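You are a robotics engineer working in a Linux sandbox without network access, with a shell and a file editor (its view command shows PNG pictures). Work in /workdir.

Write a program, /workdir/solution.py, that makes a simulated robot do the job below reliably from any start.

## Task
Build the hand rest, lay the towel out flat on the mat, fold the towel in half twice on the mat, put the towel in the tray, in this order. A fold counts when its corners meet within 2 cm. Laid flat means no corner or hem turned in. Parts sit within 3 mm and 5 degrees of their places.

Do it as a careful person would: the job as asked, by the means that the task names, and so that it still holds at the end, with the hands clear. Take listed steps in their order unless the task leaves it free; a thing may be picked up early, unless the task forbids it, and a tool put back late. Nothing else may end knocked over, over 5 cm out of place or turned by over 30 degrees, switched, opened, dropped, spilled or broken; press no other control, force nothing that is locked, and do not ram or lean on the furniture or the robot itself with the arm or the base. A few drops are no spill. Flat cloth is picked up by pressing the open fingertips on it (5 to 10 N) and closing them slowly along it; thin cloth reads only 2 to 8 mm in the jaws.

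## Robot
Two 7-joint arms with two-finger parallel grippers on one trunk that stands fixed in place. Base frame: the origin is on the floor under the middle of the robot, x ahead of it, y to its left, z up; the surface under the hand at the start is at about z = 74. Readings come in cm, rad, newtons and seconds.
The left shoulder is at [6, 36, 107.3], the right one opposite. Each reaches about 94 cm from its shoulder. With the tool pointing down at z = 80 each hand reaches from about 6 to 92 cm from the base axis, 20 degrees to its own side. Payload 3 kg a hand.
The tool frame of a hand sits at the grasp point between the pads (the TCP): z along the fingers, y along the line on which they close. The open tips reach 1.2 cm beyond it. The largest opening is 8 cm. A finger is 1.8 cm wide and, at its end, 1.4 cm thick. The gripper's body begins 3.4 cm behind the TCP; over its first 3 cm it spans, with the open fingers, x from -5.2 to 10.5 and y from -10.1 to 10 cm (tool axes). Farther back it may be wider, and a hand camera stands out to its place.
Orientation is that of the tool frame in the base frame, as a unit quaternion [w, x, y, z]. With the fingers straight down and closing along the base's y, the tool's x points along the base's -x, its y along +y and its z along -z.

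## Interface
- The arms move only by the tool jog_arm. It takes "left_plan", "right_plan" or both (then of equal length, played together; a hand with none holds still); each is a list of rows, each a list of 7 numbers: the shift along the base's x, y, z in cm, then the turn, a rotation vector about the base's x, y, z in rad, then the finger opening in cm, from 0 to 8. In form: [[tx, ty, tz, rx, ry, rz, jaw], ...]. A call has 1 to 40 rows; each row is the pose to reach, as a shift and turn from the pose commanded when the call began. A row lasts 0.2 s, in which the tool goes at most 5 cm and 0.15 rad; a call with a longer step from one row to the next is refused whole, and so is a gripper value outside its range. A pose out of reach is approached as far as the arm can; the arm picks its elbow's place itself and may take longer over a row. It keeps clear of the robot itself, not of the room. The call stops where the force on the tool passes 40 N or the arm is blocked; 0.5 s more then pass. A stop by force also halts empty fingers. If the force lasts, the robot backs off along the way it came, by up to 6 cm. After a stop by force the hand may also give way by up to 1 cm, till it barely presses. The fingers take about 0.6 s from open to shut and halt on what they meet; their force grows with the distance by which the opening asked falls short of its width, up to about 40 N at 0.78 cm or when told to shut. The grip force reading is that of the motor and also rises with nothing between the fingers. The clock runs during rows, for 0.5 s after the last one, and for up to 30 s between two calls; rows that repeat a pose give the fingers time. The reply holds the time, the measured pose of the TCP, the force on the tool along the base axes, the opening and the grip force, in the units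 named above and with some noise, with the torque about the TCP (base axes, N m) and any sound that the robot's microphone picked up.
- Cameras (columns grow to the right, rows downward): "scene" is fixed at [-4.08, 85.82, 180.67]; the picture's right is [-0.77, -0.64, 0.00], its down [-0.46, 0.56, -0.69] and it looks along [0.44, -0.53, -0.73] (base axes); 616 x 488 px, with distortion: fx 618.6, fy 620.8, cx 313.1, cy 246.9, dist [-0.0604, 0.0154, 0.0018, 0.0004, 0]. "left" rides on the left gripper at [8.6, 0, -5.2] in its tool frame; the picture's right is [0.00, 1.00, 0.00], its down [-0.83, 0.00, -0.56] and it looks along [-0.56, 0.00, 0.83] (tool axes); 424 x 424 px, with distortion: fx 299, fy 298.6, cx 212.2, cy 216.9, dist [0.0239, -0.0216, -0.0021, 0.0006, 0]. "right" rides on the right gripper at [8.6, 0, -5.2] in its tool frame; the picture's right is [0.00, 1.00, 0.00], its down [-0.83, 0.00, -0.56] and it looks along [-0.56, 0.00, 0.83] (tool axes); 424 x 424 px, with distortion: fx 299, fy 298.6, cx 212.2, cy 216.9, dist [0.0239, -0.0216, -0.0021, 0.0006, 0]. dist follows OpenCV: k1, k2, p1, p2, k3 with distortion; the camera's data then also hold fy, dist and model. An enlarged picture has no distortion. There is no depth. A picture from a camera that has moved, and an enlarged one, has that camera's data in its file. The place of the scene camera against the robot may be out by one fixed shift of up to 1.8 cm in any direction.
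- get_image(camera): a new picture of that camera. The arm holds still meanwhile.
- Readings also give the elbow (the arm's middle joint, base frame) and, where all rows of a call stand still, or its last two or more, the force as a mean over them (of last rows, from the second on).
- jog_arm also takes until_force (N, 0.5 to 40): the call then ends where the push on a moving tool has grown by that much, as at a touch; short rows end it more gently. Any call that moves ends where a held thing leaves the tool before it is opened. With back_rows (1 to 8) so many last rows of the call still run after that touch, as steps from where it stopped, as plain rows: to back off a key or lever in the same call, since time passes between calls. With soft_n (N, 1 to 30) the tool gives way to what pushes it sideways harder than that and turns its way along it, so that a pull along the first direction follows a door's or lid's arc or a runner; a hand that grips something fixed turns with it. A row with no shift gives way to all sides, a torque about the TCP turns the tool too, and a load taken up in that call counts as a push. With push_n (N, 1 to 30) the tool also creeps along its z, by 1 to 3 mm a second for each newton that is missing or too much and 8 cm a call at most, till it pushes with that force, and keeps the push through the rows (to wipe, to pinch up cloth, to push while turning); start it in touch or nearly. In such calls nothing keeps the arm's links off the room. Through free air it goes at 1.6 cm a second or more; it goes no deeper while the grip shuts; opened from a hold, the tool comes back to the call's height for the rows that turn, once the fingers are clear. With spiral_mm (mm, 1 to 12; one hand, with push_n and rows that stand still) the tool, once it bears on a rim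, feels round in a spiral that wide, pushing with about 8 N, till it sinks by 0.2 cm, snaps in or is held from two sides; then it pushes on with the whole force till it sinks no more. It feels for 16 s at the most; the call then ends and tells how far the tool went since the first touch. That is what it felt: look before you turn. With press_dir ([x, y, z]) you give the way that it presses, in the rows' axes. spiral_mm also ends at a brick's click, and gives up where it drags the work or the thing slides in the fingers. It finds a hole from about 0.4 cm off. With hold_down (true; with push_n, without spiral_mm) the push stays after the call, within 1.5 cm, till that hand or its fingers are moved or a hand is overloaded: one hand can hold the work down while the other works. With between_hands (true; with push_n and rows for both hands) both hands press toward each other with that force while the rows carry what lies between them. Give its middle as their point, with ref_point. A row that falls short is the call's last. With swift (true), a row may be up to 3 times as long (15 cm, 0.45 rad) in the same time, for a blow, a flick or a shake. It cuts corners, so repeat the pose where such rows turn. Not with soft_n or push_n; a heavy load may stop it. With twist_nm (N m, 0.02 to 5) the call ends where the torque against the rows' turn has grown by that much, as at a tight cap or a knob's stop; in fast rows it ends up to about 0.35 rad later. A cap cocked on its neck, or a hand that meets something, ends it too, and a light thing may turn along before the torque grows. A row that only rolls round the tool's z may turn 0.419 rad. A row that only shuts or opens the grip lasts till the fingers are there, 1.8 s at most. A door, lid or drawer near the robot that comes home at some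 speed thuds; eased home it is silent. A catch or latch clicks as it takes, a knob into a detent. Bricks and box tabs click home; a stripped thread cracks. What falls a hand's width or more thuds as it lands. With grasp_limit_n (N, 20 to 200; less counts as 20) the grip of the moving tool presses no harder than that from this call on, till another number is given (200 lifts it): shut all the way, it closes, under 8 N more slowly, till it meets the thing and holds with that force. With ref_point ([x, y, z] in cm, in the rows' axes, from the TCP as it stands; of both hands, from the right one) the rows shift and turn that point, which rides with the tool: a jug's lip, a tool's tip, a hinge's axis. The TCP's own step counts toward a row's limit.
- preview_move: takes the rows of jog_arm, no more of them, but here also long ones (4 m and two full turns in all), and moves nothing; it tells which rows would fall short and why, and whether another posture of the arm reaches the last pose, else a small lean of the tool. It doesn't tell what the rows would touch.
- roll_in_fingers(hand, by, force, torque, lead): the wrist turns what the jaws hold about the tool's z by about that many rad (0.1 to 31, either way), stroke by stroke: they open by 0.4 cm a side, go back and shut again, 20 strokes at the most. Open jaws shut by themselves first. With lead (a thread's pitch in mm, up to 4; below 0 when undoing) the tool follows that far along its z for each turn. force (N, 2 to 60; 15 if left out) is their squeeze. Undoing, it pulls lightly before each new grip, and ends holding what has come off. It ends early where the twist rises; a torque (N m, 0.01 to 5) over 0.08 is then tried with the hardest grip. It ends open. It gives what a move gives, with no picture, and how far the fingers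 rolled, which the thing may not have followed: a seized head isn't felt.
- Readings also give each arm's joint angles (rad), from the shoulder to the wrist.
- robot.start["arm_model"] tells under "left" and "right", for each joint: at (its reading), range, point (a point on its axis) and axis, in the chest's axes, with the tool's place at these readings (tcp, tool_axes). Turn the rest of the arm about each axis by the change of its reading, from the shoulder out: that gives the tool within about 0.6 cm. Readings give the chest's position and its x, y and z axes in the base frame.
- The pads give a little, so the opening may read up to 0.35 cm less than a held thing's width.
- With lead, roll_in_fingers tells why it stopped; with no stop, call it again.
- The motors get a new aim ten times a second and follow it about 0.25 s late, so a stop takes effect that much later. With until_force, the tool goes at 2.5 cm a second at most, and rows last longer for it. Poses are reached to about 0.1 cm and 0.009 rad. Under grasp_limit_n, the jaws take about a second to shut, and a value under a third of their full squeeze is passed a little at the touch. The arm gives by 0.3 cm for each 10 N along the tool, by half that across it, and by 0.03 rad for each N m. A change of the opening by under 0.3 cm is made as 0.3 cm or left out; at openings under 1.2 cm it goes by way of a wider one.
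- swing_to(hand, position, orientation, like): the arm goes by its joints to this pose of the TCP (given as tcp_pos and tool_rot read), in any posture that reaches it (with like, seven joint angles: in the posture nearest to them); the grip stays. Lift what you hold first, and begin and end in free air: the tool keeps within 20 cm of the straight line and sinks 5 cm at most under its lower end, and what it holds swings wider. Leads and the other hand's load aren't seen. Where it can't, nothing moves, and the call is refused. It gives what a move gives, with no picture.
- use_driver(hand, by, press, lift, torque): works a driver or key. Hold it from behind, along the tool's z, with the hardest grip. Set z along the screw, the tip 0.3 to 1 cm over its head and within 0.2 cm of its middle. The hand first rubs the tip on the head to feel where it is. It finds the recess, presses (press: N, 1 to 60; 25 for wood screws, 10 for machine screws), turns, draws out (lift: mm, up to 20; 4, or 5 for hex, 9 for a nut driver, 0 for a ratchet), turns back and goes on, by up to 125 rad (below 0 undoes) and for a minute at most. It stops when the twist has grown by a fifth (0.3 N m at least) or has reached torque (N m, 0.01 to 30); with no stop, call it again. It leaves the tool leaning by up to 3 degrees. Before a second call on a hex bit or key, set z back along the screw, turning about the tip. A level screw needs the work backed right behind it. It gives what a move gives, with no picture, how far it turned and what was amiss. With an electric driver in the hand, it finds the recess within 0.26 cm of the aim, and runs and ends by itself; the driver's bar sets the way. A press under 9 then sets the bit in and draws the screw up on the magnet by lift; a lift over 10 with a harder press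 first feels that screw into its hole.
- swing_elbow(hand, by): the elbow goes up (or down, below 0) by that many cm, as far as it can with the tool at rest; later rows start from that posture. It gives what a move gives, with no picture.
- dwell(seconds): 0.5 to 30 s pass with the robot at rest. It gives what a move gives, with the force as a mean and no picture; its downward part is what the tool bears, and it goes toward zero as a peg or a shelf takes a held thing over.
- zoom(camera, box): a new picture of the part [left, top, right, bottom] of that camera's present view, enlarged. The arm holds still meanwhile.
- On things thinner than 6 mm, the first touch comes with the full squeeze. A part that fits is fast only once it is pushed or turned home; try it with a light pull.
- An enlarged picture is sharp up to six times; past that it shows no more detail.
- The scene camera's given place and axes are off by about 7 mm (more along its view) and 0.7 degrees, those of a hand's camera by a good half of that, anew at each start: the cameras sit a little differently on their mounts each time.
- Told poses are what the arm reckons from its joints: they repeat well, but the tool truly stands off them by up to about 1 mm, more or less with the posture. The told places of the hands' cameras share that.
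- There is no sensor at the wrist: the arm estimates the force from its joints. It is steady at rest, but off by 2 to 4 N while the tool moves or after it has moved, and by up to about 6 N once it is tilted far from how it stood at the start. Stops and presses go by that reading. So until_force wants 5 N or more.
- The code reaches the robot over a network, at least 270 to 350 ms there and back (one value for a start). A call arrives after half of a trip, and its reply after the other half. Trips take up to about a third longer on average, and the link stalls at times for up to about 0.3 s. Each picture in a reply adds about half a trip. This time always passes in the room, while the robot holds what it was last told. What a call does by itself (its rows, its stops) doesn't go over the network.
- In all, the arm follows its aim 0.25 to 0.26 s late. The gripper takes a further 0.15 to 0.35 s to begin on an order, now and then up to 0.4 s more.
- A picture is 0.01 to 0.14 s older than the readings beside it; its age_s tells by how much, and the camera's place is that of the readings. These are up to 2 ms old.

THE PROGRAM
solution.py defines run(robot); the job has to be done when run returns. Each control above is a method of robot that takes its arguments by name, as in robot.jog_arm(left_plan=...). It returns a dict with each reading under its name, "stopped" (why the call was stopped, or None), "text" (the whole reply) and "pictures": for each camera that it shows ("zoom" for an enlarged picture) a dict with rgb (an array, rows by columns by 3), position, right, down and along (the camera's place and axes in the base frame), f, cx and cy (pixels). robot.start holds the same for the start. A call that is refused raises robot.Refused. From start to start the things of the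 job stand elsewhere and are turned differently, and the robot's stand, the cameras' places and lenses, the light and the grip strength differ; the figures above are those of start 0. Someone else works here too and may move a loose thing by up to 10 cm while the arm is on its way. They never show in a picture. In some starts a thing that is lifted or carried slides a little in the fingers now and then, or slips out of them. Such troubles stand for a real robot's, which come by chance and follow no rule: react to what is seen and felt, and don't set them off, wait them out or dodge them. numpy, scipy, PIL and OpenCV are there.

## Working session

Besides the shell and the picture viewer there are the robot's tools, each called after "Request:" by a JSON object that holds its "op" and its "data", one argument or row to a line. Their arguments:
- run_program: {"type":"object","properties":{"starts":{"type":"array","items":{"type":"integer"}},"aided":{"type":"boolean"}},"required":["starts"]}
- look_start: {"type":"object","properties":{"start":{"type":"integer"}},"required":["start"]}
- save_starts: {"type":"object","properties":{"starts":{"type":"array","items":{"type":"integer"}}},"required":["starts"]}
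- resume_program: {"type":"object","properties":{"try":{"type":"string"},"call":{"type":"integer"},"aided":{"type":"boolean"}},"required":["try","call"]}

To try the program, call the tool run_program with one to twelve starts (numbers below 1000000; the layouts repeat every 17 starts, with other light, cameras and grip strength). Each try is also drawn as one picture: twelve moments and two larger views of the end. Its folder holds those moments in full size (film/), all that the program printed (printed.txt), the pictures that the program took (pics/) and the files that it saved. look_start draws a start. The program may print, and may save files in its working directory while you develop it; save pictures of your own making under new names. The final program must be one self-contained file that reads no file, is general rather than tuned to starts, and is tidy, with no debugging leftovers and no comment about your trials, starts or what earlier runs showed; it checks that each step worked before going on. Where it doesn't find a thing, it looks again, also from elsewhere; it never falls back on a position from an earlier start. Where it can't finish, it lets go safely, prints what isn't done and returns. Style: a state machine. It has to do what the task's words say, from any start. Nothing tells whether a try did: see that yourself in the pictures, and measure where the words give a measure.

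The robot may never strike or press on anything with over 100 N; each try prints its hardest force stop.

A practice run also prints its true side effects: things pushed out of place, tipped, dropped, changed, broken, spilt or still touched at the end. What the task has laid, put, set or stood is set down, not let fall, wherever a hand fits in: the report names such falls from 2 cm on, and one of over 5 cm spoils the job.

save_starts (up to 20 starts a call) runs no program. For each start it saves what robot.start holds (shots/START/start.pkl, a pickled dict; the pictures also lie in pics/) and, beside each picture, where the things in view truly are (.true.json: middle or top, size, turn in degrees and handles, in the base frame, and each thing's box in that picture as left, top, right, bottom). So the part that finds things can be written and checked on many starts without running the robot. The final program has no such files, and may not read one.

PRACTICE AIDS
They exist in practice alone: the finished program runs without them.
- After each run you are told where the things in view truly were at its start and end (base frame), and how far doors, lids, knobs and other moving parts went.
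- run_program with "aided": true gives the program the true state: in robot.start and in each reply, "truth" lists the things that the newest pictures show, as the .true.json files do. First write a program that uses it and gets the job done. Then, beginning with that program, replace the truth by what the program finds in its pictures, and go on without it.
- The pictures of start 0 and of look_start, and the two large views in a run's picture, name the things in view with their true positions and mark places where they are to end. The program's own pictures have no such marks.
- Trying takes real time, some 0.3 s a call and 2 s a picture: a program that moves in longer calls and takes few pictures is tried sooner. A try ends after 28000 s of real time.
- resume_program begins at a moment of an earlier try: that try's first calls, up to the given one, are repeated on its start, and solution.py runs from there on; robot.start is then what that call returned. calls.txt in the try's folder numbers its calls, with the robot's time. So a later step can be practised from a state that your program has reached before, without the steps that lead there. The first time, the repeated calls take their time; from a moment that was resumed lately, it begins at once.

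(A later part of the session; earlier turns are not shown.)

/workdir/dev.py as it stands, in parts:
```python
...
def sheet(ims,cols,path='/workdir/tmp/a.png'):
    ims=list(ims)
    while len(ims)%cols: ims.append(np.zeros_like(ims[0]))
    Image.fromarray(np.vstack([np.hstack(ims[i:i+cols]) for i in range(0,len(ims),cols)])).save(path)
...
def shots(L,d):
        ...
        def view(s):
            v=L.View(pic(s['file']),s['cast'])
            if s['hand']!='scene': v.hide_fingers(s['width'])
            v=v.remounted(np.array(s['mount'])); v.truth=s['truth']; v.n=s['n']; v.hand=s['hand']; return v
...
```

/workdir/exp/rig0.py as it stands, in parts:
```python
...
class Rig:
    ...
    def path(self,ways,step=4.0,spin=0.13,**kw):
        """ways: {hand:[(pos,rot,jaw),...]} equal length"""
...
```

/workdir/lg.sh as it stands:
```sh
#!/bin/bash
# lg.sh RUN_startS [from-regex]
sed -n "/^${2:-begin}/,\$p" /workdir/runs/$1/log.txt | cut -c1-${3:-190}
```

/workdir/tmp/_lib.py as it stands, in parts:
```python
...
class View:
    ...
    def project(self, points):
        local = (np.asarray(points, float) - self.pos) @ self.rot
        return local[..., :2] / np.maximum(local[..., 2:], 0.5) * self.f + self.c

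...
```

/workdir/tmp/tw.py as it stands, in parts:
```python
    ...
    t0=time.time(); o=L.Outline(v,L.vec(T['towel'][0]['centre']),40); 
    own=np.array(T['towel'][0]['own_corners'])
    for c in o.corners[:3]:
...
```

Request:
{"op": "run_program", "data": {
  "starts": [1,3,4,5,6,7,8,9,10,12,13,15],
  "aided": true
}}

```text
start 1: the program ran to its end; ended at 871 s after 376 calls; force stops 2, the hardest at 40 N; side effects: none; picture: runs/027_start1/film.png
truly, at the start (base frame, cm): hand rest foot middle [64.4, 28.5, 75.4], turned -90.0 degrees; hand rest leg middle [37.5, 34.6, 77.1], turned 75.0 degrees; hand rest leg middle [37.3, 18.7, 77.1], turned -68.0 degrees; hand rest cradle middle [47.0, 28.7, 75.3], turned -93.0 degrees; hand rest cushion middle [55.8, 29.7, 75.5], turned -85.0 degrees; towel middle [77.6, -28.7, 76.1], its own corners [[70.6, -37.5, 76.2], [75.8, -26.9, 74.2], [70.7, -23.8, 74.8], [82.7, -33.2, 77.6]], 27% lying open; mat top [53.5, -2.6, 74.2], turned 90.0 degrees; tray top [46.6, -34.2, 74.4], turned -91.0 degrees; tray middle [46.6, -34.2, 75.1], turned -91.0 degrees; hand rest leaflet middle [85.3, 11.0, 87.3], turned -76.0 degrees
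truly, at the end (base frame, cm): hand rest foot middle [62.1, 35.2, 75.4], turned -162.0 degrees; hand rest cradle middle [62.0, 35.2, 81.7], turned 19.0 degrees; hand rest cushion middle [61.9, 35.2, 83.7], turned 19.0 degrees; towel middle [46.4, -33.6, 75.7], its own corners [[39.2, -40.9, 76.2], [41.4, -39.6, 74.6], [40.4, -38.2, 76.9], [39.0, -40.8, 76.8]], 27% lying open; mat top [53.5, -2.6, 74.2], turned 90.0 degrees; tray top [46.6, -34.2, 74.4], turned -91.0 degrees; tray middle [46.6, -34.2, 75.1], turned -91.0 degrees
truly, parts that move: light switch rocker turns from -7 (shut) to 7 (open) degrees: 7 at the start, 7 to 7 on the way, 7 at the end
{'edge': 1}
SETBACK 34 stopped in row 24 (left hand): the force on the to
SETBACK 36 stopped in row 5 (left hand): the force on the too
end None 210 420 286 
check_once [-0.4  0.3  1.4] [-0.7  0.   1.2]
check_twice [-0.6  0.3  0.7] [ 0.1 -0.2  1.5] [1.  2.8 1.9] max 3.1
check_stowed [-2.2 -1.3  1.6] [-2.4 -1.2  2.2] [-1.   1.4  2.3] max 3.0
end None 373 863 836 be lo li tr re lt tp lo lo li tr re li tr re lt tp lo lo fo co ft ct st cs

start 3: the program ran to its end; ended at 1018 s after 442 calls; force stops 2, the hardest at 40 N; side effects: none; picture: runs/027_start3/film.png
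truly, at the start (base frame, cm): hand rest foot middle [66.9, 39.7, 75.4], turned 82.0 degrees; hand rest leg middle [38.3, 39.9, 77.1], turned -93.0 degrees; hand rest leg middle [36.8, 35.5, 77.1], turned -175.0 degrees; hand rest cradle middle [45.3, 37.9, 75.3], turned -96.0 degrees; hand rest cushion middle [56.2, 36.3, 75.5], turned -92.0 degrees; towel middle [66.9, -26.7, 76.4], its own corners [[60.0, -35.3, 74.3], [61.4, -26.7, 75.2], [66.8, -13.1, 74.9], [80.4, -32.9, 74.3]], 36% lying open; mat top [53.5, 7.4, 74.2], turned 90.0 degrees; tray top [50.4, -22.8, 74.4], turned -89.0 degrees; tray middle [50.4, -22.8, 75.1], turned -89.0 degrees
truly, at the end (base frame, cm): hand rest foot middle [62.6, 45.3, 75.4], turned 18.0 degrees; hand rest leg middle [69.0, 47.5, 78.5], turned 177.0 degrees; hand rest leg middle [56.2, 43.2, 78.5], turned 29.0 degrees; hand rest cradle middle [62.7, 45.3, 81.7], turned -161.0 degrees; hand rest cushion middle [62.7, 45.3, 83.7], turned 19.0 degrees; towel middle [43.3, 0.6, 75.5], its own corners [[36.4, -7.1, 75.5], [36.0, -6.2, 75.2], [36.8, -6.2, 74.5], [36.6, -5.4, 77.2]], 26% lying open; mat top [53.5, 7.4, 74.2], turned 90.0 degrees; tray top [47.7, -20.3, 74.4], turned -90.0 degrees
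truly, parts that move: light switch rocker turns from -7 (shut) to 7 (open) degrees: 7 at the start, 7 to 7 on the way, 7 at the end
{'edge': 1}
SETBACK 30 the cushion has been moved
SETBACK 136 stopped in row 5 (left hand): the held thing left 
SETBACK 195 the cradle does not go into its place
end None 268 546 363 
SETBACK 302 stopped in row 2 (left hand): the held thing left 
SETBACK 330 the pinch did not take the cloth
SETBACK 404 stopped in row 6 (left hand): the arm was blocked 
check_once [-0.6  0.   1.5] [-0.4  0.2  1.2]
end UNFINISHED 438 1006 877 be lo li tr re re lo li tr re re lo li tr re lt tp lo lo tp lo re lo fo co ft

start 4: the program ran to its end; ended at 880 s after 371 calls; force stops 2, the hardest at 40 N; side effects: none; picture: runs/027_start4/film.png
truly, at the start (base frame, cm): hand rest foot middle [71.9, 32.4, 75.5], turned 71.0 degrees; hand rest leg middle [38.8, 27.4, 77.1], turned -44.0 degrees; hand rest leg middle [36.8, 38.9, 77.1], turned 43.0 degrees; hand rest cradle middle [46.2, 37.3, 75.3], turned -87.0 degrees; hand rest cushion middle [57.7, 40.3, 75.5], turned -70.0 degrees; towel middle [68.0, -17.7, 76.0], its own corners [[58.9, -26.4, 75.1], [66.2, -15.4, 74.3], [60.0, -7.9, 74.7], [83.4, -20.2, 74.3]], 35% lying open; mat top [53.5, 7.4, 74.2], turned 90.0 degrees; tray top [45.4, -25.1, 74.4], turned -88.0 degrees; tray middle [45.4, -25.1, 75.1], turned -88.0 degrees
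truly, at the end (base frame, cm): hand rest foot middle [62.7, 45.0, 75.4], turned 14.0 degrees; hand rest leg middle [69.3, 46.6, 78.5], turned -106.0 degrees; hand rest leg middle [56.1, 43.4, 78.5], turned -15.0 degrees; hand rest cradle middle [62.8, 45.1, 81.7], turned 14.0 degrees; hand rest cushion middle [62.8, 45.1, 83.7], turned 15.0 degrees; towel middle [46.0, 8.5, 75.0], its own corners [[43.6, -11.5, 74.4], [56.8, 6.7, 74.5], [41.0, 29.6, 74.3], [59.8, 7.6, 75.1]], 51% lying open; mat top [53.5, 7.4, 74.2], turned 90.0 degrees; tray top [45.4, -25.1, 74.4], turned -88.0 degrees
truly, parts that move: light switch rocker turns from -7 (shut) to 7 (open) degrees: 7 at the start, 7 to 7 on the way, 7 at the end
{'edge': 3}
end None 186 384 268 
check_once [-0.3  0.   1.4] [-0.6 -0.2  1.6]
SETBACK 336 the first fold is not true
end UNFINISHED 364 856 814 be lo li tr re lt tp lo lo tp lo lo tp lo lo tp lo lo fo co re lo li tr re lt

start 5: the program ran to its end; ended at 814 s after 353 calls; force stops 0; side effects: none; picture: runs/027_start5/film.png
truly, at the start (base frame, cm): hand rest foot middle [64.3, 38.1, 75.4], turned 89.0 degrees; hand rest leg middle [40.8, 46.3, 77.1], turned -41.0 degrees; hand rest leg middle [34.9, 48.2, 77.1], turned 3.0 degrees; hand rest cradle middle [44.0, 31.7, 75.4], turned 111.0 degrees; hand rest cushion middle [55.1, 40.6, 75.5], turned -87.0 degrees; towel middle [74.0, -23.3, 75.8], its own corners [[65.6, -32.3, 77.4], [71.8, -21.5, 74.2], [67.5, -9.2, 74.6], [88.3, -25.0, 74.6]], 40% lying open; mat top [53.5, 7.4, 74.2], turned 90.0 degrees; tray top [49.7, -24.4, 74.4], turned -94.0 degrees; tray middle [49.7, -24.4, 75.1], turned -94.0 degrees; hand rest leaflet middle [85.7, 17.6, 87.3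], turned -87.0 degrees
truly, at the end (base frame, cm): hand rest foot middle [62.5, 45.5, 75.4], turned 18.0 degrees; hand rest leg middle [56.0, 43.4, 78.5], turned -110.0 degrees; hand rest leg middle [68.9, 47.6, 78.5], turned -66.0 degrees; hand rest cradle middle [62.5, 45.5, 81.7], turned -161.0 degrees; hand rest cushion middle [62.5, 45.5, 83.7], turned 19.0 degrees; towel middle [44.3, 0.8, 75.5], its own corners [[36.8, -5.4, 74.9], [37.8, -5.9, 74.5], [37.4, -5.1, 76.3], [37.2, -6.8, 75.1]], 27% lying open; mat top [53.5, 7.4, 74.2], turned 90.0 degrees; tray top [49.7, -24.4, 74.4], turned -94.0 degrees
truly, parts that move: light switch rocker turns from -7 (shut) to 7 (open) degrees: 7 at the start, 7 to 7 on the way, 7 at the end
{'edge': 3}
end None 184 364 245 
check_once [-0.9  0.2  1.1] [-0.1 -0.1  1.8]
end UNFINISHED 349 797 777 be lo li tr re lt tp tr re lt tp lo lo li tr re li tr re lt tp lo lo fo co ft

start 6: the program ran to its end; ended at 844 s after 361 calls; force stops 0; side effects: none; picture: runs/027_start6/film.png
truly, at the start (base frame, cm): hand rest foot middle [61.9, 20.2, 75.4], turned -89.0 degrees; hand rest leg middle [37.6, 24.8, 77.1], turned 108.0 degrees; hand rest leg middle [40.6, 30.2, 77.1], turned 66.0 degrees; hand rest cradle middle [38.3, 9.4, 75.4], turned -86.0 degrees; hand rest cushion middle [52.6, 17.2, 75.5], turned 82.0 degrees; towel middle [72.7, -38.1, 76.0], its own corners [[64.7, -46.0, 75.2], [69.9, -35.7, 74.3], [66.3, -35.2, 74.6], [85.2, -36.6, 74.3]], 29% lying open; mat top [48.5, -12.6, 74.2], turned 90.0 degrees; tray top [47.4, -43.9, 74.4], turned -94.0 degrees; tray middle [47.4, -43.9, 75.1], turned -94.0 degrees; hand rest leaflet middle [82.2, 5.9, 87.3], turned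 -75.0 degrees
truly, at the end (base frame, cm): hand rest foot middle [57.4, 25.4, 75.4], turned -161.0 degrees; hand rest leg middle [63.9, 27.6, 78.5], turned 37.0 degrees; hand rest leg middle [51.0, 23.2, 78.5], turned -20.0 degrees; hand rest cradle middle [57.4, 25.4, 81.7], turned 19.0 degrees; hand rest cushion middle [57.4, 25.5, 83.7], turned -161.0 degrees; towel middle [48.7, -43.1, 75.6], its own corners [[40.1, -48.8, 75.2], [41.0, -48.9, 74.7], [41.0, -47.3, 76.9], [40.4, -49.2, 75.6]], 27% lying open; mat top [48.5, -12.6, 74.2], turned 90.0 degrees; tray top [48.7, -42.4, 74.4], turned -99.0 degrees; tray middle [48.7, -42.4, 75.1], turned -99.0 degrees
truly, parts that move: light switch rocker turns from -7 (shut) to 7 (open) degrees: 7 at the start, 7 to 7 on the way, 7 at the end
{'edge': 0}
SETBACK 168 the cushion has been moved
end None 210 417 268 
SETBACK 265 the pinch did not take the cloth
check_once [-0.8  0.2  1.7] [-0.4 -0.1  1.6]
check_twice [-1.2  0.1  0.5] [-0.5 -0.5  0.8] [-0.1  1.1  2.2] max 1.6
check_stowed [-0.9  0.1  0.5] [-0.6 -0.3  0.9] [0.  1.6 2.2] max 2.0
end None 358 835 787 be lo li tr re lt tp tr re re lo li tr re lt tp lo lo fo co ft ct st cs

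start 7: the program ran to its end; ended at 860 s after 383 calls; force stops 1, the hardest at 40 N; side effects: rest leg1 on the floor; picture: runs/027_start7/film.png
truly, at the start (base frame, cm): hand rest foot middle [65.0, 22.9, 75.4], turned -90.0 degrees; hand rest leg middle [38.2, 21.7, 77.1], turned 93.0 degrees; hand rest leg middle [72.5, 13.0, 77.1], turned 106.0 degrees; hand rest cradle middle [47.2, 25.0, 75.3], turned -104.0 degrees; hand rest cushion middle [56.4, 23.0, 75.5], turned 89.0 degrees; towel middle [71.0, -41.3, 76.0], its own corners [[62.2, -46.8, 74.3], [69.3, -38.7, 74.2], [68.0, -26.6, 74.4], [84.1, -46.4, 74.5]], 37% lying open; mat top [53.5, -7.6, 74.2], turned 90.0 degrees; tray top [45.7, -39.0, 74.4], turned -92.0 degrees; tray middle [45.7, -39.0, 75.1], turned -92.0 degrees; hand rest leaflet middle [89.7, 11.0, 87.3], turned -86.0 degrees
truly, at the end (base frame, cm): hand rest foot middle [64.9, 23.4, 75.4], turned -90.0 degrees; hand rest leg middle [64.9, 30.2, 78.5], turned 94.0 degrees; hand rest cradle middle [46.5, -9.4, 75.5], turned 90.0 degrees; towel middle [52.3, -3.5, 76.5], its own corners [[50.4, -5.4, 74.5], [45.2, 15.4, 74.3], [57.5, 2.0, 77.5], [53.4, -19.2, 74.5]], 63% lying open; tray top [45.7, -39.0, 74.4], turned -92.0 degrees; tray middle [45.7, -39.0, 75.1], turned -92.0 degrees
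truly, parts that move: light switch rocker turns from -7 (shut) to 7 (open) degrees: 7 at the start, 7 to 7 on the way, 7 at the end
{'edge': 3}
SETBACK 86 stopped in row 9 (left hand): the held thing left 
SETBACK 111 stopped in row 11 (left hand): the held thing left
SETBACK 164 the fingers met something on the way to the fallen
SETBACK 183 the fallen leg is not where it was
SETBACK 210 the fallen leg is not between the fingers
end UNFINISHED 213 430 268 
SETBACK 235 stopped in row 16 (right hand): the held thing lef
SETBACK 374 the pinch did not take the cloth
end UNFINISHED 381 858 860 be lo li tr re lo li tr re lt tp lo lo tp lo lo tp lo lo tp lo lo li tr re re

start 8: the program ran to its end; ended at 688 s after 299 calls; force stops 1, the hardest at 40 N; side effects: none; picture: runs/027_start8/film.png
truly, at the start (base frame, cm): hand rest foot middle [62.8, 21.6, 75.4], turned -95.0 degrees; hand rest leg middle [33.7, 13.6, 77.1], turned 62.0 degrees; hand rest leg middle [32.9, 29.4, 77.1], turned 78.0 degrees; hand rest cradle middle [40.6, 22.9, 75.3], turned -94.0 degrees; hand rest cushion middle [50.4, 21.3, 75.5], turned -99.0 degrees; towel middle [63.9, -34.4, 75.8], its own corners [[55.4, -47.8, 74.3], [61.5, -32.7, 74.2], [56.8, -19.7, 74.5], [77.2, -37.4, 74.3]], 45% lying open; mat top [48.5, -7.6, 74.2], turned 90.0 degrees; tray top [43.0, -40.1, 74.4], turned -92.0 degrees; tray middle [43.0, -40.1, 75.1], turned -92.0 degrees; hand rest leaflet middle [82.1, 5.1, 87.3], turned -96.0 degrees
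truly, at the end (base frame, cm): hand rest foot middle [57.3, 30.5, 75.4], turned -162.0 degrees; hand rest leg middle [50.8, 28.4, 78.5], turned -3.0 degrees; hand rest leg middle [63.8, 32.7, 78.5], turned 13.0 degrees; hand rest cradle middle [57.3, 30.5, 81.7], turned 19.0 degrees; hand rest cushion middle [57.2, 30.5, 83.7], turned 19.0 degrees; towel middle [42.9, -40.2, 75.6], its own corners [[36.4, -47.6, 74.7], [35.4, -44.4, 76.0], [36.6, -48.3, 75.6], [35.2, -46.6, 75.5]], 27% lying open; mat top [48.5, -7.6, 74.2], turned 90.0 degrees; tray top [43.0, -40.1, 74.4], turned -92.0 degrees; tray middle [43.0, -40.1, 75.1], turned -92.0 degrees
{'edge': 0}
end None 189 396 285 
check_once [-0.5  0.7  1.5] [0.3 0.3 0.5]
check_twice [-0.7  0.7  1.1] [-0.2  3.1  1.2] [ 0.8 -0.1  1.3] max 3.4
check_stowed [-1.2  1.   0.8] [ 0.2 -0.7  0.9] [-1.   3.2  1.3] max 4.1
end None 296 678 605 be lo tp lo lo tp lo lo fo co ft ct st cs

start 9: the program ran to its end; ended at 850 s after 341 calls; force stops 0; side effects: none; picture: runs/027_start9/film.png
truly, at the start (base frame, cm): hand rest foot middle [67.3, 24.1, 75.4], turned -95.0 degrees; hand rest leg middle [43.4, 28.9, 77.1], turned -60.0 degrees; hand rest leg middle [34.6, 22.6, 77.1], turned 171.0 degrees; hand rest cradle middle [39.1, 13.0, 75.4], turned 165.0 degrees; hand rest cushion middle [50.5, 27.3, 75.5], turned 85.0 degrees; towel middle [67.0, -33.9, 76.1], its own corners [[57.1, -39.8, 74.8], [66.2, -31.5, 74.2], [61.2, -27.8, 76.2], [79.7, -39.6, 74.8]], 32% lying open; mat top [48.5, -7.6, 74.2], turned 90.0 degrees; tray middle [41.7, -38.0, 75.1], turned -90.0 degrees; hand rest leaflet middle [84.3, 12.9, 87.3], turned -86.0 degrees
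truly, at the end (base frame, cm): hand rest foot middle [57.7, 30.3, 75.4], turned -163.0 degrees; hand rest leg middle [64.2, 32.3, 78.5], turned -128.0 degrees; hand rest leg middle [51.2, 28.3, 78.5], turned 102.0 degrees; hand rest cradle middle [57.7, 30.2, 81.7], turned 17.0 degrees; hand rest cushion middle [57.8, 30.2, 83.7], turned -163.0 degrees; towel middle [42.7, -38.1, 75.7], its own corners [[35.7, -44.4, 76.6], [35.8, -46.0, 75.6], [36.3, -46.0, 75.1], [37.1, -45.0, 74.7]], 27% lying open; mat top [48.5, -7.6, 74.2], turned 90.0 degrees; tray top [41.7, -38.0, 74.4], turned -90.0 degrees; tray middle [41.7, -38.0, 75.1], turned -90.0 degrees
truly, parts that move: light switch rocker turns from -7 (shut) to 7 (open) degrees: 7 at the start, 7 to 7 on the way, 7 at the end
{'edge': 1}
SETBACK 143 the cradle does not go into its place
end None 215 491 341 
check_once [-1.2  0.6  1.4] [0.  0.1 1.7]
check_twice [-1.2  0.6  0.4] [-0.6 -0.6  1. ] [-0.6  1.1  2.1] max 1.7
check_stowed [-0.8 -1.   0.4] [-1.3 -1.   0.9] [-1.4  0.6  1.9] max 1.7
end None 338 842 767 be lo li tr re lt tp lo lo tp lo lo fo co ft ct st cs

start 10: the program ran to its end; ended at 702 s after 297 calls; force stops 1, the hardest at 40 N; side effects: none; picture: runs/027_start10/film.png
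truly, at the start (base frame, cm): hand rest foot middle [67.4, 39.6, 75.4], turned -73.0 degrees; hand rest leg middle [41.8, 46.3, 77.1], turned 5.0 degrees; hand rest leg middle [38.9, 28.4, 77.1], turned -50.0 degrees; hand rest cradle middle [48.0, 38.9, 75.3], turned -91.0 degrees; hand rest cushion middle [55.8, 40.1, 75.5], turned -97.0 degrees; towel middle [74.1, -24.8, 76.0], its own corners [[63.8, -29.9, 75.4], [73.2, -22.5, 74.3], [68.9, -19.1, 74.5], [77.4, -32.3, 77.0]], 27% lying open; mat top [53.5, 7.4, 74.2], turned 90.0 degrees; tray top [48.2, -23.5, 74.4], turned -89.0 degrees; tray middle [48.2, -23.5, 75.1], turned -89.0 degrees
truly, at the end (base frame, cm): hand rest foot middle [62.6, 45.4, 75.4], turned -161.0 degrees; hand rest leg middle [69.0, 47.6, 78.5], turned -80.0 degrees; hand rest leg middle [56.2, 43.1, 78.5], turned -136.0 degrees; hand rest cradle middle [62.6, 45.4, 81.7], turned 19.0 degrees; hand rest cushion middle [62.7, 45.4, 83.7], turned 19.0 degrees; towel middle [48.2, -23.9, 75.6], its own corners [[41.3, -31.0, 76.1], [40.9, -31.3, 75.6], [41.9, -31.1, 74.7], [41.3, -29.8, 76.6]], 26% lying open; mat top [53.5, 7.4, 74.2], turned 90.0 degrees; tray top [48.2, -23.5, 74.4], turned -89.0 degrees
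{'edge': 0}
end None 181 386 265 
check_once [-0.6 -0.1  1.4] [-1.2 -0.6  0.9]
check_twice [-0.8 -0.2  1. ] [-0.2  0.   1.4] [0.2 1.5 1.9] max 2.0
check_stowed [-1.  -0.2  0.9] [-0.6  0.1  1.4] [-0.6  1.3  1.9] max 1.6
end None 294 689 630 be lo li tr re lo lo tp lo lo fo co ft ct st cs

start 12: the program ran to its end; ended at 753 s after 344 calls; force stops 1, the hardest at 40 N; side effects: none; picture: runs/027_start12/film.png
truly, at the start (base frame, cm): hand rest foot middle [65.4, 28.1, 75.4], turned -69.0 degrees; hand rest leg middle [36.9, 27.8, 77.1], turned -88.0 degrees; hand rest leg middle [39.8, 37.0, 77.1], turned -105.0 degrees; hand rest cradle middle [45.8, 29.1, 75.3], turned -89.0 degrees; hand rest cushion middle [53.2, 26.1, 75.5], turned 88.0 degrees; towel middle [77.5, -33.3, 76.3], its own corners [[72.1, -42.0, 74.3], [80.5, -30.4, 74.3], [68.8, -24.7, 74.3], [90.0, -36.4, 74.3]], 31% lying open; mat top [53.5, -2.6, 74.2], turned 90.0 degrees; tray top [45.2, -33.8, 74.4], turned -92.0 degrees; tray middle [45.2, -33.8, 75.1], turned -92.0 degrees
truly, at the end (base frame, cm): hand rest foot middle [62.4, 35.2, 75.4], turned -162.0 degrees; hand rest leg middle [68.9, 37.4, 78.5], turned -177.0 degrees; hand rest leg middle [55.9, 33.1, 78.5], turned 164.0 degrees; hand rest cradle middle [62.4, 35.2, 81.7], turned 19.0 degrees; hand rest cushion middle [62.4, 35.2, 83.7], turned -161.0 degrees; towel middle [52.9, -1.5, 74.7], its own corners [[37.9, 13.2, 74.5], [67.2, 12.2, 74.5], [67.0, -15.8, 76.7], [40.1, -16.2, 74.5]], 92% lying open; mat top [53.5, -2.6, 74.2], turned 90.0 degrees; tray top [45.2, -33.8, 74.4], turned -92.0 degrees; tray middle [45.2, -33.8, 75.1], turned -92.0 degrees
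{'edge': 0}
end None 192 394 271 
SETBACK 216 stopped in row 2 (right hand): the held thing left
SETBACK 242 the pinch did not take the cloth
SETBACK 271 stopped in row 6 (right hand): the held thing left
end UNFINISHED 338 742 687 be lo li re lo li tr re re lo li tr re lt re lo li tr re lt tp tr re lt tp lo

start 13: the program ran to its end; ended at 720 s after 303 calls; force stops 1, the hardest at 40 N; side effects: none; picture: runs/027_start13/film.png
truly, at the start (base frame, cm): hand rest foot middle [68.5, 30.2, 75.5], turned -115.0 degrees; hand rest leg middle [38.6, 44.0, 77.1], turned -77.0 degrees; hand rest leg middle [34.6, 35.2, 77.1], turned 10.0 degrees; hand rest cradle middle [46.1, 36.9, 75.3], turned -87.0 degrees; hand rest cushion middle [55.8, 39.5, 75.5], turned -95.0 degrees; towel middle [73.1, -22.7, 76.2], its own corners [[66.7, -32.9, 74.4], [71.8, -22.6, 74.3], [66.2, -18.0, 76.2], [84.4, -28.2, 74.3]], 30% lying open; mat top [53.5, 7.4, 74.2], turned 90.0 degrees; tray top [48.6, -23.9, 74.4], turned -82.0 degrees; tray middle [48.6, -23.9, 75.1], turned -82.0 degrees
truly, at the end (base frame, cm): hand rest foot middle [62.5, 45.0, 75.4], turned -166.0 degrees; hand rest leg middle [69.1, 46.6, 78.5], turned -130.0 degrees; hand rest cradle middle [62.5, 45.0, 81.7], turned 14.0 degrees; hand rest cushion middle [62.4, 45.1, 83.7], turned 14.0 degrees; towel middle [49.5, -23.3, 75.6], its own corners [[43.6, -31.5, 75.9], [43.7, -31.8, 75.4], [43.6, -31.3, 74.7], [42.8, -29.5, 76.1]], 26% lying open; mat top [53.5, 7.4, 74.2], turned 90.0 degrees; tray top [48.6, -23.9, 74.4], turned -82.0 degrees
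truly, parts that move: light switch rocker turns from -7 (shut) to 7 (open) degrees: 7 at the start, 7 to 7 on the way, 7 at the end
{'edge': 1}
end None 190 393 265 
check_once [-0.5  0.2  1.3] [-0.7 -0.1  0.7]
check_twice [-0.6  0.2  0.8] [0.  0.6 1.3] [-0.2  2.3  1.8] max 2.3
check_stowed [ 0.1 -0.5  0.7] [ 0.  -0.2  1.2] [-0.8  1.8  1.4] max 2.5
end None 300 706 651 be lo li tr re lo lo tp lo lo fo co ft ct st cs

start 15: the program ran to its end; ended at 968 s after 432 calls; force stops 0; side effects: none; picture: runs/027_start15/film.png
truly, at the start (base frame, cm): hand rest foot middle [67.9, 23.3, 75.4], turned 106.0 degrees; hand rest leg middle [38.9, 15.8, 77.1], turned -156.0 degrees; hand rest leg middle [36.8, 31.6, 77.1], turned 30.0 degrees; hand rest cradle middle [46.2, 23.4, 75.3], turned -90.0 degrees; hand rest cushion middle [55.6, 25.2, 75.5], turned -96.0 degrees; towel middle [76.0, -32.6, 76.0], its own corners [[67.4, -39.6, 74.7], [75.1, -30.2, 74.2], [70.7, -27.9, 76.7], [87.9, -38.5, 74.6]], 32% lying open; mat top [53.5, -7.6, 74.2], turned 90.0 degrees; tray top [48.1, -38.3, 74.4], turned -95.0 degrees; tray middle [48.1, -38.3, 75.1], turned -95.0 degrees
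truly, at the end (base frame, cm): hand rest foot middle [62.4, 30.4, 75.4], turned 19.0 degrees; hand rest leg middle [56.0, 28.2, 78.5], turned 118.0 degrees; hand rest leg middle [68.9, 32.6, 78.5], turned 115.0 degrees; hand rest cradle middle [62.4, 30.4, 81.7], turned 19.0 degrees; hand rest cushion middle [62.4, 30.3, 83.7], turned 19.0 degrees; towel middle [47.2, -38.8, 75.6], its own corners [[39.1, -45.0, 75.5], [37.6, -41.8, 76.5], [39.7, -44.7, 74.7], [40.1, -45.0, 75.2]], 28% lying open; mat top [53.5, -7.6, 74.2], turned 90.0 degrees; tray top [48.1, -38.3, 74.4], turned -95.0 degrees; tray middle [48.1, -38.3, 75.1], turned -95.0 degrees
truly, parts that move: light switch rocker turns from -7 (shut) to 7 (open) degrees: 7 at the start, 7 to 7 on the way, 7 at the end
{'edge': 3}
SETBACK 31 the cradle has been moved
SETBACK 134 the leg does not go into its place
SETBACK 190 stopped in row 4 (left hand): the held thing left 
SETBACK 227 the cushion is not to be seen
end None 327 674 440 
check_once [-0.1  0.3  0.6] [-0.5 -0.4  0.9]
check_twice [-0.1  0.3  0.5] [ 0.2 -0.2  1.2] [-0.3  2.1  1.6] max 2.4
check_stowed [ 0.4 -0.3  0.5] [-0.6 -0.3  0.8] [-2.1  2.9  1.8] max 4.1
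end None 429 962 805 be lo li tr re lt tp lo lo fo co ft ct st cs
```

```bash
cd /workdir && grep -H "STOP\|SHORT" runs/027_start*/log.txt | grep -v "held thing left" | cut -c10-200; cat dev.py | head -60; ls runs/027_start1/pics | tail -5
```

```text
start1/log.txt:   STOP 34 stopped in row 24 (left hand): the force on the tool passed its limit at 40 N (the readings are from after the
start1/log.txt:   STOP 36 stopped in row 5 (left hand): the force on the tool passed its limit at 40 N (the readings are from after the 
start1/log.txt:   STOP 139 stopped in row 3 (left hand): it sank and bears again, or is held from two sides; the commanded pose is now th
start10/log.txt:   STOP 272 stopped in row 10 (left hand): the force on the tool passed its limit at 40 N (the readings are from after the
start10/log.txt:   SHORT 276 left n: row 17 (row 17: joint 1 at its end (1 is at the shoulder); short by 0.8 cm and 0.017 rad)
start10/log.txt:   SHORT 277 left n: row 6 (row 6: joint 1 at its end (1 is at the shoulder); short by 2.8 cm and 0.0 rad)
start12/log.txt:   STOP 122 stopped in row 3 (left hand): it sank and bears again, or is held from two sides; the commanded pose is now th
start12/log.txt:   STOP 256 stopped in row 11 (left hand): the force on the tool passed its limit at 40 N (the readings are from after the
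start13/log.txt:   STOP 121 stopped in row 3 (left hand): it sank and bears again, or is held from two sides; the commanded pose is now th
start13/log.txt:   STOP 278 stopped in row 13 (left hand): the force on the tool passed its limit at 40 N (the readings are from after the
start13/log.txt:   SHORT 282 left n: row 18 (row 18: joint 1 at its end (1 is at the shoulder); short by 0.7 cm and 0.017 rad)
start13/log.txt:   SHORT 283 left n: row 6 (row 6: joint 1 at its end (1 is at the shoulder); short by 2.7 cm and 0.0 rad)
start15/log.txt:   STOP 134 stopped in row 3 (left hand): it sank and bears again, or is held from two sides; the commanded pose is now th
start15/log.txt:   SHORT 218 left n: row 2 (row 2: joint 5, 6 at its end (1 is at the shoulder); short by 2.2 cm and 0.087 rad)
start15/log.txt:   SHORT 220 left n: row 1 (row 1: joint 5, 6 at its end (1 is at the shoulder); short by 0.5 cm and 0.105 rad)
start15/log.txt:   SHORT 222 left n: row 1 (row 1: joint 5, 6 at its end (1 is at the shoulder); short by 3.8 cm and 0.122 rad)
start15/log.txt:   SHORT 224 left n: row 2 (row 2: joint 3, 5, 6 at its end (1 is at the shoulder); short by 1.8 cm and 0.087 rad)
start15/log.txt:   SHORT 226 left n: row 1 (row 1: joint 3, 5, 6 at its end (1 is at the shoulder); short by 1.3 cm and 0.105 rad)
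start15/log.txt:   SHORT 229 left n: row 1 (row 1: joint 3, 5, 6 at its end (1 is at the shoulder); short by 3.3 cm and 0.052 rad)
start3/log.txt:   STOP 109 stopped in row 3 (left hand): it sank and bears again, or is held from two sides; the commanded pose is now th
start3/log.txt:   STOP 168 stopped in row 3 (left hand): it sank and bears again, or is held from two sides; the commanded pose is now th
start3/log.txt:   STOP 386 stopped in row 9 (left hand): the force on the tool passed its limit at 40 N (the readings are from after the 
start3/log.txt:   STOP 394 stopped in row 6 (right hand): the force on the tool passed its limit at 40 N (the readings are from after the
start3/log.txt:   SHORT 395 righ an: row 6 (row 6: the arm would meet the robot's body; short by 0.3 cm and 0.052 rad)
start3/log.txt:   SHORT 398 left n: row 1 (row 1: the arm would meet the other arm; short by 1.8 cm and 0.035 rad)
start3/log.txt:   STOP 404 stopped in row 6 (left hand): the arm was blocked (arm near the other arm); the commanded pose is now the meas
start3/log.txt:   SHORT 405 left n: row 1 (row 1: the arm would meet the other arm; short by 2.6 cm and 0.0 rad)
start4/log.txt:   STOP 119 stopped in row 3 (left hand): it sank and bears again, or is held from two sides; the commanded pose is now th
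start4/log.txt:   SHORT 135 left n: row 16 (row 16: joint 1 at its end (1 is at the shoulder); short by 1.6 cm and 0.087 rad)
start4/log.txt:   STOP 272 stopped in row 11 (left hand): the force on the tool passed its limit at 40 N (the readings are from after the
start4/log.txt:   STOP 280 stopped in row 11 (right hand): the force on the tool passed its limit at 40 N (the readings are from after th
start4/log.txt:   SHORT 333 righ an: row 11 (row 11: joint 1 at its end (1 is at the shoulder); short by 1.5 cm and 0.122 rad)
start4/log.txt:   SHORT 335 righ an: row 1 (row 1: joint 1 at its end (1 is at the shoulder); short by 1.6 cm and 0.122 rad)
start5/log.txt:   STOP 88 stopped in row 3 (left hand): it sank and bears again, or is held from two sides; the commanded pose is now th
start5/log.txt:   STOP 118 stopped in row 3 (left hand): it sank and bears again, or is held from two sides; the commanded pose is now th
start5/log.txt:   SHORT 134 left n: row 15 (row 15: joint 1 at its end (1 is at the shoulder); short by 1.3 cm and 0.07 rad)
start6/log.txt:   STOP 118 stopped in row 3 (left hand): it sank and bears again, or is held from two sides; the commanded pose is now th
start7/log.txt:   STOP 139 stopped in row 3 (left hand): it sank and bears again, or is held from two sides; the commanded pose is now th
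start7/log.txt:   STOP 336 stopped in row 9 (left hand): the force on the tool passed its limit at 40 N (the readings are from after the 
start8/log.txt:   STOP 120 stopped in row 3 (left hand): it sank and bears again, or is held from two sides; the commanded pose is now th
start8/log.txt:   STOP 274 stopped in row 9 (left hand): the force on the tool passed its limit at 40 N (the readings are from after the 
import json,glob,sys,os
import numpy as np, cv2
from PIL import Image
def pic(path):
    d=json.load(open(path[:-4]+'.json')); d['rgb']=np.array(Image.open(path).convert('RGB')); return d
def tri(vs,us):
    A=np.zeros((3,3)); b=np.zeros(3)
    for v,u in zip(vs,us):
        r=v.rays(np.array(u,float)); r/=np.linalg.norm(r); M=np.eye(3)-np.outer(r,r); A+=M; b+=M@v.pos
    return np.linalg.solve(A,b)
STARTS=[0,1,2,3,4,5,6,7,8,9,11,12]
def load(s,View,run='018'):
    d=f'/workdir/runs/{run}_start{s}'
    fs=[f for f in sorted(glob.glob(d+'/pics/*.png')) if '/000_' not in f]
    log=json.load(open(d+'/log.json'))
    out=[]
    for f,(tag,h,tr) in zip(fs,log):
        v=View(pic(f)); v.hide_fingers(8.0); v.tag=tag; v.hand=h; v.truth=tr; v.file=f; out.append(v)
    T={}
    for v in out:
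        names={}
        for t in v.truth:
            n=t['name'].split()[-1]
            if n=='tray' and 'centre' not in t: continue
            names.setdefault(n,[]).append(t)
        for n,l in names.items():
            if len(l)>=len(T.get(n,[])): T[n]=l
    return out,T
def lib(*fs):
    ns={}
    src=''.join(open('/workdir/src/'+f).read() for f in fs)
    open('/workdir/tmp/_lib.py','w').write(src)
    sys.path.insert(0,'/workdir/tmp'); import importlib; m=importlib.import_module('_lib'); return m

def overlay(L,v,items=(),scale=2,labels=False):
    im=v.rgb.copy()
    if labels:
        pal=np.array([(128,128,128),(255,150,150),(0,170,170),(255,0,150),(120,0,255),(170,110,40),(255,230,0)],np.uint8); im=pal[v.labels]
    im=(im*(0.5+0.5*v.clear[...,None])).astype(np.uint8)
    im=cv2.resize(im,None,fx=scale,fy=scale,interpolation=cv2.INTER_CUBIC)
    for kind,pose in items:
        P,n=L.silhouette(v,kind,pose)
        for u in v.project(L.place(P,pose)): cv2.circle(im,tuple(int(round(x)) for x in np.clip((u+.5)*scale-.5,-9999,9999)),1 if scale>1 else 0,(0,255,0),-1)
    return im
def sheet(ims,cols,path='/workdir/tmp/a.png'):
    ims=list(ims)
    while len(ims)%cols: ims.append(np.zeros_like(ims[0]))
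    Image.fromarray(np.vstack([np.hstack(ims[i:i+cols]) for i in range(0,len(ims),cols)])).save(path)
def tpose(t):
    c=t.get('centre',t.get('top')); z=t['foot_top_z'][0] if 'foot_top_z' in t else 74.0
    return np.array([c[0],c[1],z,np.radians(t['yaw'])])
def shots(L,d):
    d=glob.glob('/workdir/runs/'+d)[0]
    fs=[f for f in sorted(glob.glob(d+'/pics/*.png')) if '/000_' not in f]
    class Lazy(dict):
        def view(s):
            v=L.View(pic(s['file']),s['cast'])
            if s['hand']!='scene': v.hide_fingers(s['width'])
            v=v.remounted(np.array(s['mount'])); v.truth=s['truth']; v.n=s['n']; v.hand=s['hand']; return v
    return [Lazy(s,file=f) for f,s in zip(fs,json.load(open(d+'/shots.json')))]
411_right.png
413_right.json
413_right.png
425_right.json
425_right.png
```

```bash
cd /workdir && for s in 1 4; do ./lg.sh 027_start$s begin 170; done
```

```text
begin 210 419.6
  223 found tray [ 46.58 -34.19  74.    -0.02]  err [-0.02  0.01  0.  ] 90.0 tilt 0
look_over 223 444.8
  227 outline area 240 open 0.27 len  sides [12.5  14.94 16.96 18.28] (d1.2 e4.4) (d2.1 e2.8) (d2.3 e12.2) (d3.2 e0.2) (d3.4 e0.2)
  227 pair   (inf, False) 
lift 227 449.1
  229 corner right [ 70.46 -19.32  74.83] doubt 1.2 err [-0.24  4.48  0.03]
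  234 pinched  [ 70.85 -22.11  76.74] ('right', 0.82, 25.1) 
trail 234 463.3
regrasp 237 480.9
  239 outline area 362 open 0.41 len 36.0 sides [ 0.  38.7  0.  38.7] (d0.8 e0.3 r36) (d3.2 e0.2 r21) (d3.6 e3.9 r4) (d4.3 e1.1 r1)
  241 corner left [53.94 10.92 74.73] doubt 0.9 err [-0.16 -0.08  0.23]
  246 pinched  [53.03  8.35 76.88] ('left', 0.36, 5.3) 
lay_triangle 246 498.6
  248 hang  [ 0.   16.76 19.23  0.4   0.42] False 
take_point 250 513.1
  253 outline area 339 open 0.41 len 38.4 sides [ 3.39 39.84  0.   38.99] (d1.9 e0.3 r25) (d2.6 e0.2 r37) (d2.7 e2.9 r38) (d3.3 e8.9 r8) (d4.1 e1.1 r2)
  255 corner right [56.02 -1.96 74.93] doubt 2.9 err [-0.18  0.04 -0.17]
  260 pinched  [53.33 -1.97 76.95] ('right', 0.65, 4.7) 
lay_out 260 536.4
  262 hang  [ 1.   11.7  13.26  0.4   0.65] False 
look_over 264 553.5
  269 outline area 463 open 0.54 len  sides [29.54 29.45  2.98 39.85] (d2.0 e0.1) (d2.7 e0.1) (d3.6 e0.3)
  269 pair   (inf, False) 
lift 269 563.1
  271 corner right [ 67.09 -17.14  75.33] doubt 2.4 err [-0.11  0.16  0.23]
  276 pinched  [ 65.13 -15.24  76.97] ('right', 0.46, 30.0) 
trail 276 578.7
regrasp 278 592.5
  280 outline area 317 open 0.34 len 27.0 sides [ 5.7  26.32 12.11 27.79] (d2.6 e0.1 r27) (d2.8 e0.1 r24) (d3.7 e2.8 r3) (d5.1 e3.4 r4)
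  289 outline area 311 open 0.36 len  sides [ 7.33 22.83 11.7  29.17] (d1.1 e0.1) (d3.0 e0.2) (d3.0 e0.3)
lift 289 620.0
  291 corner left [40.88  1.84 74.93] doubt 3.9 err [-0.02 -0.16  0.13]
  296 pinched  [41.98 -0.7  77.18] ('left', 0.32, 30.2) 
trail 296 635.2
regrasp 298 649.2
  300 outline area 402 open 0.45 len 41.5 sides [ 0.   41.91  1.99 42.21] (d3.2 e1.7 r1) (d3.3 e0.2 r41) (d3.4 e2.2 r2)
  302 corner right [ 68.09 -15.35  75.73] doubt 2.8 err [ 0.09  0.15 -0.17]
  307 pinched  [ 66.87 -12.85  77.  ] ('right', 0.32, 22.4) 
lay_triangle 307 668.8
  309 hang  [ 0.   18.5  19.29  0.29  0.29] False 
take_point 311 682.3
  314 outline area 464 open 0.56 len 40.1 sides [27.1  29.71  0.2  40.37] (d1.4 e0.4 r27) (d3.0 e1.5 r1) (d3.8 e0.9 r40) (d4.3 e9.4 r8)
  316 corner left [61.97 -1.21 74.63] doubt 1.1 err [-0.13 -0.01 -0.47]
  321 pinched  [59.17 -1.23 76.77] ('left', 0.42, 29.6) 
lay_out 321 701.4
  323 hang  [ 1.   12.49 13.28  0.36  0.29] False 
look_over 325 717.5
  330 outline area 888 open 1.0 len  sides [28.8  29.21 29.41 29.47] (d0.8 e0.2) (d1.0 e0.2) (d1.2 e0.2) (d1.6 e0.2)
      own [[66.6, -18.0, 74.5], [37.8, -17.5, 74.5], [38.4, 11.9, 74.6], [67.7, 10.9, 75.3]]
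fold_once 330 727.6
  336 pinched  [64.93  9.56 76.64] ('left', 0.42, 29.6) 
  341 pinched  [ 63.79 -16.42  76.86] ('right', 0.4, 8.7) 
check_once 343 770.6
  348 outline area 462 open 0.51 len  sides [14.92 30.55 14.81 30.06] (d0.8 e0.2) (d1.0 e0.2) (d1.3 e14.2) (d1.3 e14.0)
      own [[37.4, -17.2, 75.9], [37.8, -17.5, 74.5], [38.6, 12.0, 74.5], [37.9, 12.0, 75.7]]
      gaps [-0.4  0.3  1.4] [-0.7  0.   1.2]
fold_twice 348 781.9
  354 pinched  [45.19  9.24 77.2 ] ('left', 0.78, 15.2) 
check_twice 356 809.7
  360 outline area 244 open 0.28 len  sides [14.39 14.85 14.68 16.27] (d1.1 e13.4) (d1.5 e18.0) (d1.5 e13.8) (d1.7 e0.2)
      own [[37.2, -17.2, 75.2], [37.8, -17.5, 74.5], [38.8, -14.7, 76.4], [37.9, -17.7, 76.0]]
      gaps [-0.6  0.3  0.7] [ 0.1 -0.2  1.5] [1.  2.8 1.9] max 3.1
stow 360 819.7
  362 found tray [ 46.63 -34.19  74.    -0.02]  err [0.03 0.01 0.  ] -90.0 tilt 0
  367 pinched  [ 47.54 -10.6   77.67] ('right', 1.13, 30.1) 
check_stowed 370 858.0
  373 outline area 241 open 0.27 len  sides [15.26 14.08 14.47 16.37] (d1.1 e0.1) (d1.3 e17.8) (d1.5 e13.6) (d1.7 e12.6)
      own [[39.2, -40.9, 76.2], [41.4, -39.6, 74.6], [40.4, -38.2, 76.9], [39.0, -40.8, 76.8]]
      gaps [-2.2 -1.3  1.6] [-2.4 -1.2  2.2] [-1.   1.4  2.3] max 3.0
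  373 tray  [-7.9  -7.1   7.36 -6.98  7.4   7.1  -6.91  9.24]  
begin 186 383.6
  199 found tray [ 45.47 -25.15  74.     0.03]  err [ 0.07 -0.05  0.  ] 90.0 tilt 0
look_over 199 409.0
  201 outline area 296 open 0.35 len  sides [24.54  5.73 21.94 18.33] (d0.9 e0.1) (d3.2 e0.3) (d3.3 e0.6)
  201 pair   (inf, False) 
lift 201 411.4
  203 corner right [ 59.27 -26.52  74.73] doubt 4.7 err [ 0.37 -0.12 -0.37]
  208 pinched  [ 61.73 -25.48  77.21] ('right', 0.44, 5.6) 
trail 208 425.6
regrasp 210 440.4
  212 outline area 343 open 0.39 len 40.0 sides [ 2.3  41.38  0.   41.67] (d1.0 e0.3 r40) (d3.9 e1.7 r2) (d4.0 e3.4 r2)
  214 corner left [59.14 23.49 74.63] doubt 0.7 err [ 0.14 -0.11  0.03]
  219 pinched  [58.27 20.89 77.01] ('left', 0.37, 6.2) 
lay_triangle 219 459.4
  221 hang  [ 0.   18.5  19.29  0.37  0.41] False 
take_point 223 473.4
  226 outline area 433 open 0.52 len 40.7 sides [ 0.   41.95  0.   41.95] (d1.8 e0.3 r41) (d2.8 e0.2 r25) (d3.6 e1.3 r1) (d4.1 e0.4 r27) (d4.8 e8.9 r8)
  228 corner right [60.2  11.21 74.63] doubt 3.4 err [-0.1   0.01  0.13]
  233 pinched  [57.59 10.47 76.86] ('right', 0.48, 6.2) 
lay_out 233 492.3
  235 hang  [ 1.   11.81 12.71  0.37  0.44] True 
look_over 237 509.4
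  242 outline area 727 open 0.82 len  sides [29.26 28.09 25.69 24.14] (d0.7 e0.3) (d1.3 e0.3) (d2.6 e4.0) (d2.9 e3.0) (d3.1 e0.2)
  242 pair   (np.float64(5.0), True) 
take_pair 242 518.0
  245 corner left [65.49 21.2  76.33] doubt 4.7 err [ 0.39  0.1  -0.77]
  250 pinched  [65.13 18.5  77.25] ('left', 0.34, 8.1) 
  252 corner right [67.14 -6.01 75.03] doubt 1.0 err [-0.06 -0.01  0.53]
  257 pinched  [65.27 -4.07 76.66] ('right', 0.48, 8.4) 
lay_out 257 552.1
  259 hang  [ 1.   11.29 11.69  0.37  0.48] True 
look_over 261 571.0
  266 outline area 758 open 0.86 len  sides [29.57 28.18 25.35 27.83] (d1.0 e0.2) (d1.0 e0.1) (d1.8 e1.0) (d5.1 e0.3)
  266 pair   (np.float64(3.7), True) 
take_pair 266 579.6
  269 corner left [41.05 19.99 76.03] doubt 2.2 err [-0.35  0.19  1.53]
   STOP 272 stopped in row 11 (left hand): the force on the tool passed its limit at 40 N (the readings are from after the
  275 pinched  [42.92 18.3  77.09] ('left', 0.65, 3.8) 
  277 corner right [38.26 -7.47 74.83] doubt 0.8 err [0.16 0.03 0.03]
   STOP 280 stopped in row 11 (right hand): the force on the tool passed its limit at 40 N (the readings are from after th
  283 pinched  [40.   -5.68 76.88] ('right', 0.34, 28.3) 
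lay_out 283 622.1
  285 hang  [-1.   12.09 12.33  0.65  0.31] True 
look_over 287 645.1
  292 outline area 877 open 1.0 len  sides [29.36 29.48 28.29 28.96] (d0.7 e0.1) (d1.0 e0.1) (d1.2 e0.0) (d1.6 e0.2)
      own [[37.5, -6.6, 75.2], [66.6, -6.1, 74.8], [65.9, 23.4, 74.5], [37.3, 22.2, 74.5]]
  292 pair   (np.float64(2.4), True) 
take_pair 292 653.1
  295 corner left [65.91 23.34 74.63] doubt 0.9 err [ 0.01 -0.06  0.13]
  300 pinched  [64.19 21.2  76.87] ('left', 0.37, 6.0) 
  302 corner right [66.49 -5.91 75.23] doubt 1.1 err [-0.21 -0.11  0.43]
  307 pinched  [64.72 -3.83 76.66] ('right', 0.37, 31.1) 
lay_out 307 687.5
  309 hang  [ 1.   12.5  13.25  0.37  0.37] False 
look_over 311 704.3
  316 outline area 886 open 1.0 len  sides [29.33 29.18 29.26 29.46] (d0.8 e0.1) (d1.0 e0.1) (d1.1 e0.1) (d1.1 e0.1)
      own [[38.0, -8.5, 74.5], [67.5, -7.7, 74.5], [67.3, 21.4, 74.8], [37.9, 21.1, 74.5]]
fold_once 316 712.9
  322 pinched  [64.48 19.8  76.74] ('left', 0.41, 30.9) 
  327 pinched  [64.67 -6.19 76.76] ('right', 0.41, 31.2) 
check_once 329 762.3
   SHORT 333 righ an: row 11 (row 11: joint 1 at its end (1 is at the shoulder); short by 1.5 cm and 0.122 rad)
   SHORT 335 righ an: row 1 (row 1: joint 1 at its end (1 is at the shoulder); short by 1.6 cm and 0.122 rad)
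  336 outline area 451 open 0.51 len  sides [14.74 30.63 10.48 30.4 ] (d0.9 e14.4) (d0.9 e0.1)
      own [[38.3, -8.5, 74.5], [38.0, -8.5, 75.9], [37.5, 20.9, 76.1], [38.1, 21.1, 74.5]]
      gaps [-0.3  0.   1.4] [-0.6 -0.2  1.6]
SETBACK 336 the first fold is not true
recover 336 774.2
look_over 339 784.9
  341 outline area 454 open 0.51 len  sides [14.74 30.38 14.58 30.05] (d0.8 e0.3) (d0.9 e14.3) (d1.1 e0.2) (d1.2 e13.9)
lift 341 788.5
  344 corner left [37.71 20.85 75.93] doubt 0.9 err [ 0.21 -0.05 -0.17]
  349 pinched  [39.77 18.95 77.28] ('left', 0.48, 6.0) 
trail 349 808.1
regrasp 351 822.6
  353 outline area 437 open 0.49 len 40.3 sides [ 3.91 38.44  4.89 41.29] (d1.1 e0.1 r40) (d1.3 e2.5 r2) (d2.1 e3.7 r3) (d2.4 e4.0 r38)
  355 corner right [63.48 -7.07 74.93] doubt 1.1 err [0.08 0.13 0.43]
  360 pinched  [62.9  -4.45 76.75] ('right', 0.44, 8.4) 
lay_triangle 360 842.1
  362 hang  [ 0.   18.5  19.28  0.41  0.41] False 
```

```bash
cd /workdir && grep -H -B3 "SETBACK.*held thing" runs/027_start*/log.txt | grep -A3 "pinched" | cut -c10-150; cat > tmp/fv.py <<'E'
import sys; sys.path.insert(0,'/workdir'); sys.path.insert(0,'/workdir/tmp')
from tw import *
# fv.py cols size states run... : crops round the towel
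cols=int(sys.argv[1]); size=int(sys.argv[2]); states=sys.argv[3].split(','); ims=[]
for run in sys.argv[4:]:
    S=shots(L,run)
    for i,s in enumerate(S):
        if s['state'] in states and (i+1==len(S) or S[i+1]['state']!=s['state']):
            v=s.view(); t=[t for t in s['truth'] or [] if t['name']=='towel'][0]
            c=np.array(t['corners']); u=v.project(c); m=(u.min(0)+u.max(0))/2; h=np.ptp(u,axis=0).max()/2+14; k=size/(2*h)
            im=cv2.warpAffine(v.rgb,np.array([[k,0,size/2-k*m[0]],[0,k,size/2-k*m[1]]]),(size,size),flags=cv2.INTER_CUBIC)
            for p in v.project(np.array(t['own_corners'])): cv2.circle(im,tuple(int(x) for x in (p-m)*k+size/2),2,(0,255,0),-1)
            cv2.putText(im,f"{run[9:]}:{s['n']} {s['state'][6:]}",(3,14),0,0.5,(255,255,0),1); ims.append(im)
sheet(ims,cols)
E
cat tmp/tw.py | head -5; python3 tmp/fv.py 3 330 check_once,check_twice,check_stowed 027_start1 027_start8 027_start10 027_start15
```

```text
start12/log.txt-  270 pinched  [ 57.5  -16.76  76.83] ('right', 0.33, 4.3) 
start12/log.txt-lay_triangle 270 568.4
start12/log.txt-   STOP 271 stopped in row 6 (right hand): the held thing left the tool; the commanded pose is now the measured one
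start12/log.txt:SETBACK 271 stopped in row 6 (right hand): the held thing left the tool; the commanded pose is now the measured one

start7/log.txt-  234 pinched  [ 69.09 -29.4   76.62] ('right', 0.38, 5.4) 
start7/log.txt-trail 234 467.4
start7/log.txt-   STOP 235 stopped in row 16 (right hand): the held thing left the tool; the commanded pose is now the measured one
start7/log.txt:SETBACK 235 stopped in row 16 (right hand): the held thing left the tool; the commanded pose is now the measured one
import sys; sys.path.insert(0,'/workdir')
from dev import *
import time
L=lib('a_base.py','c_things.py','c_towel.py','b_rig.py')
np.set_printoptions(precision=2,suppress=True,linewidth=200)
```

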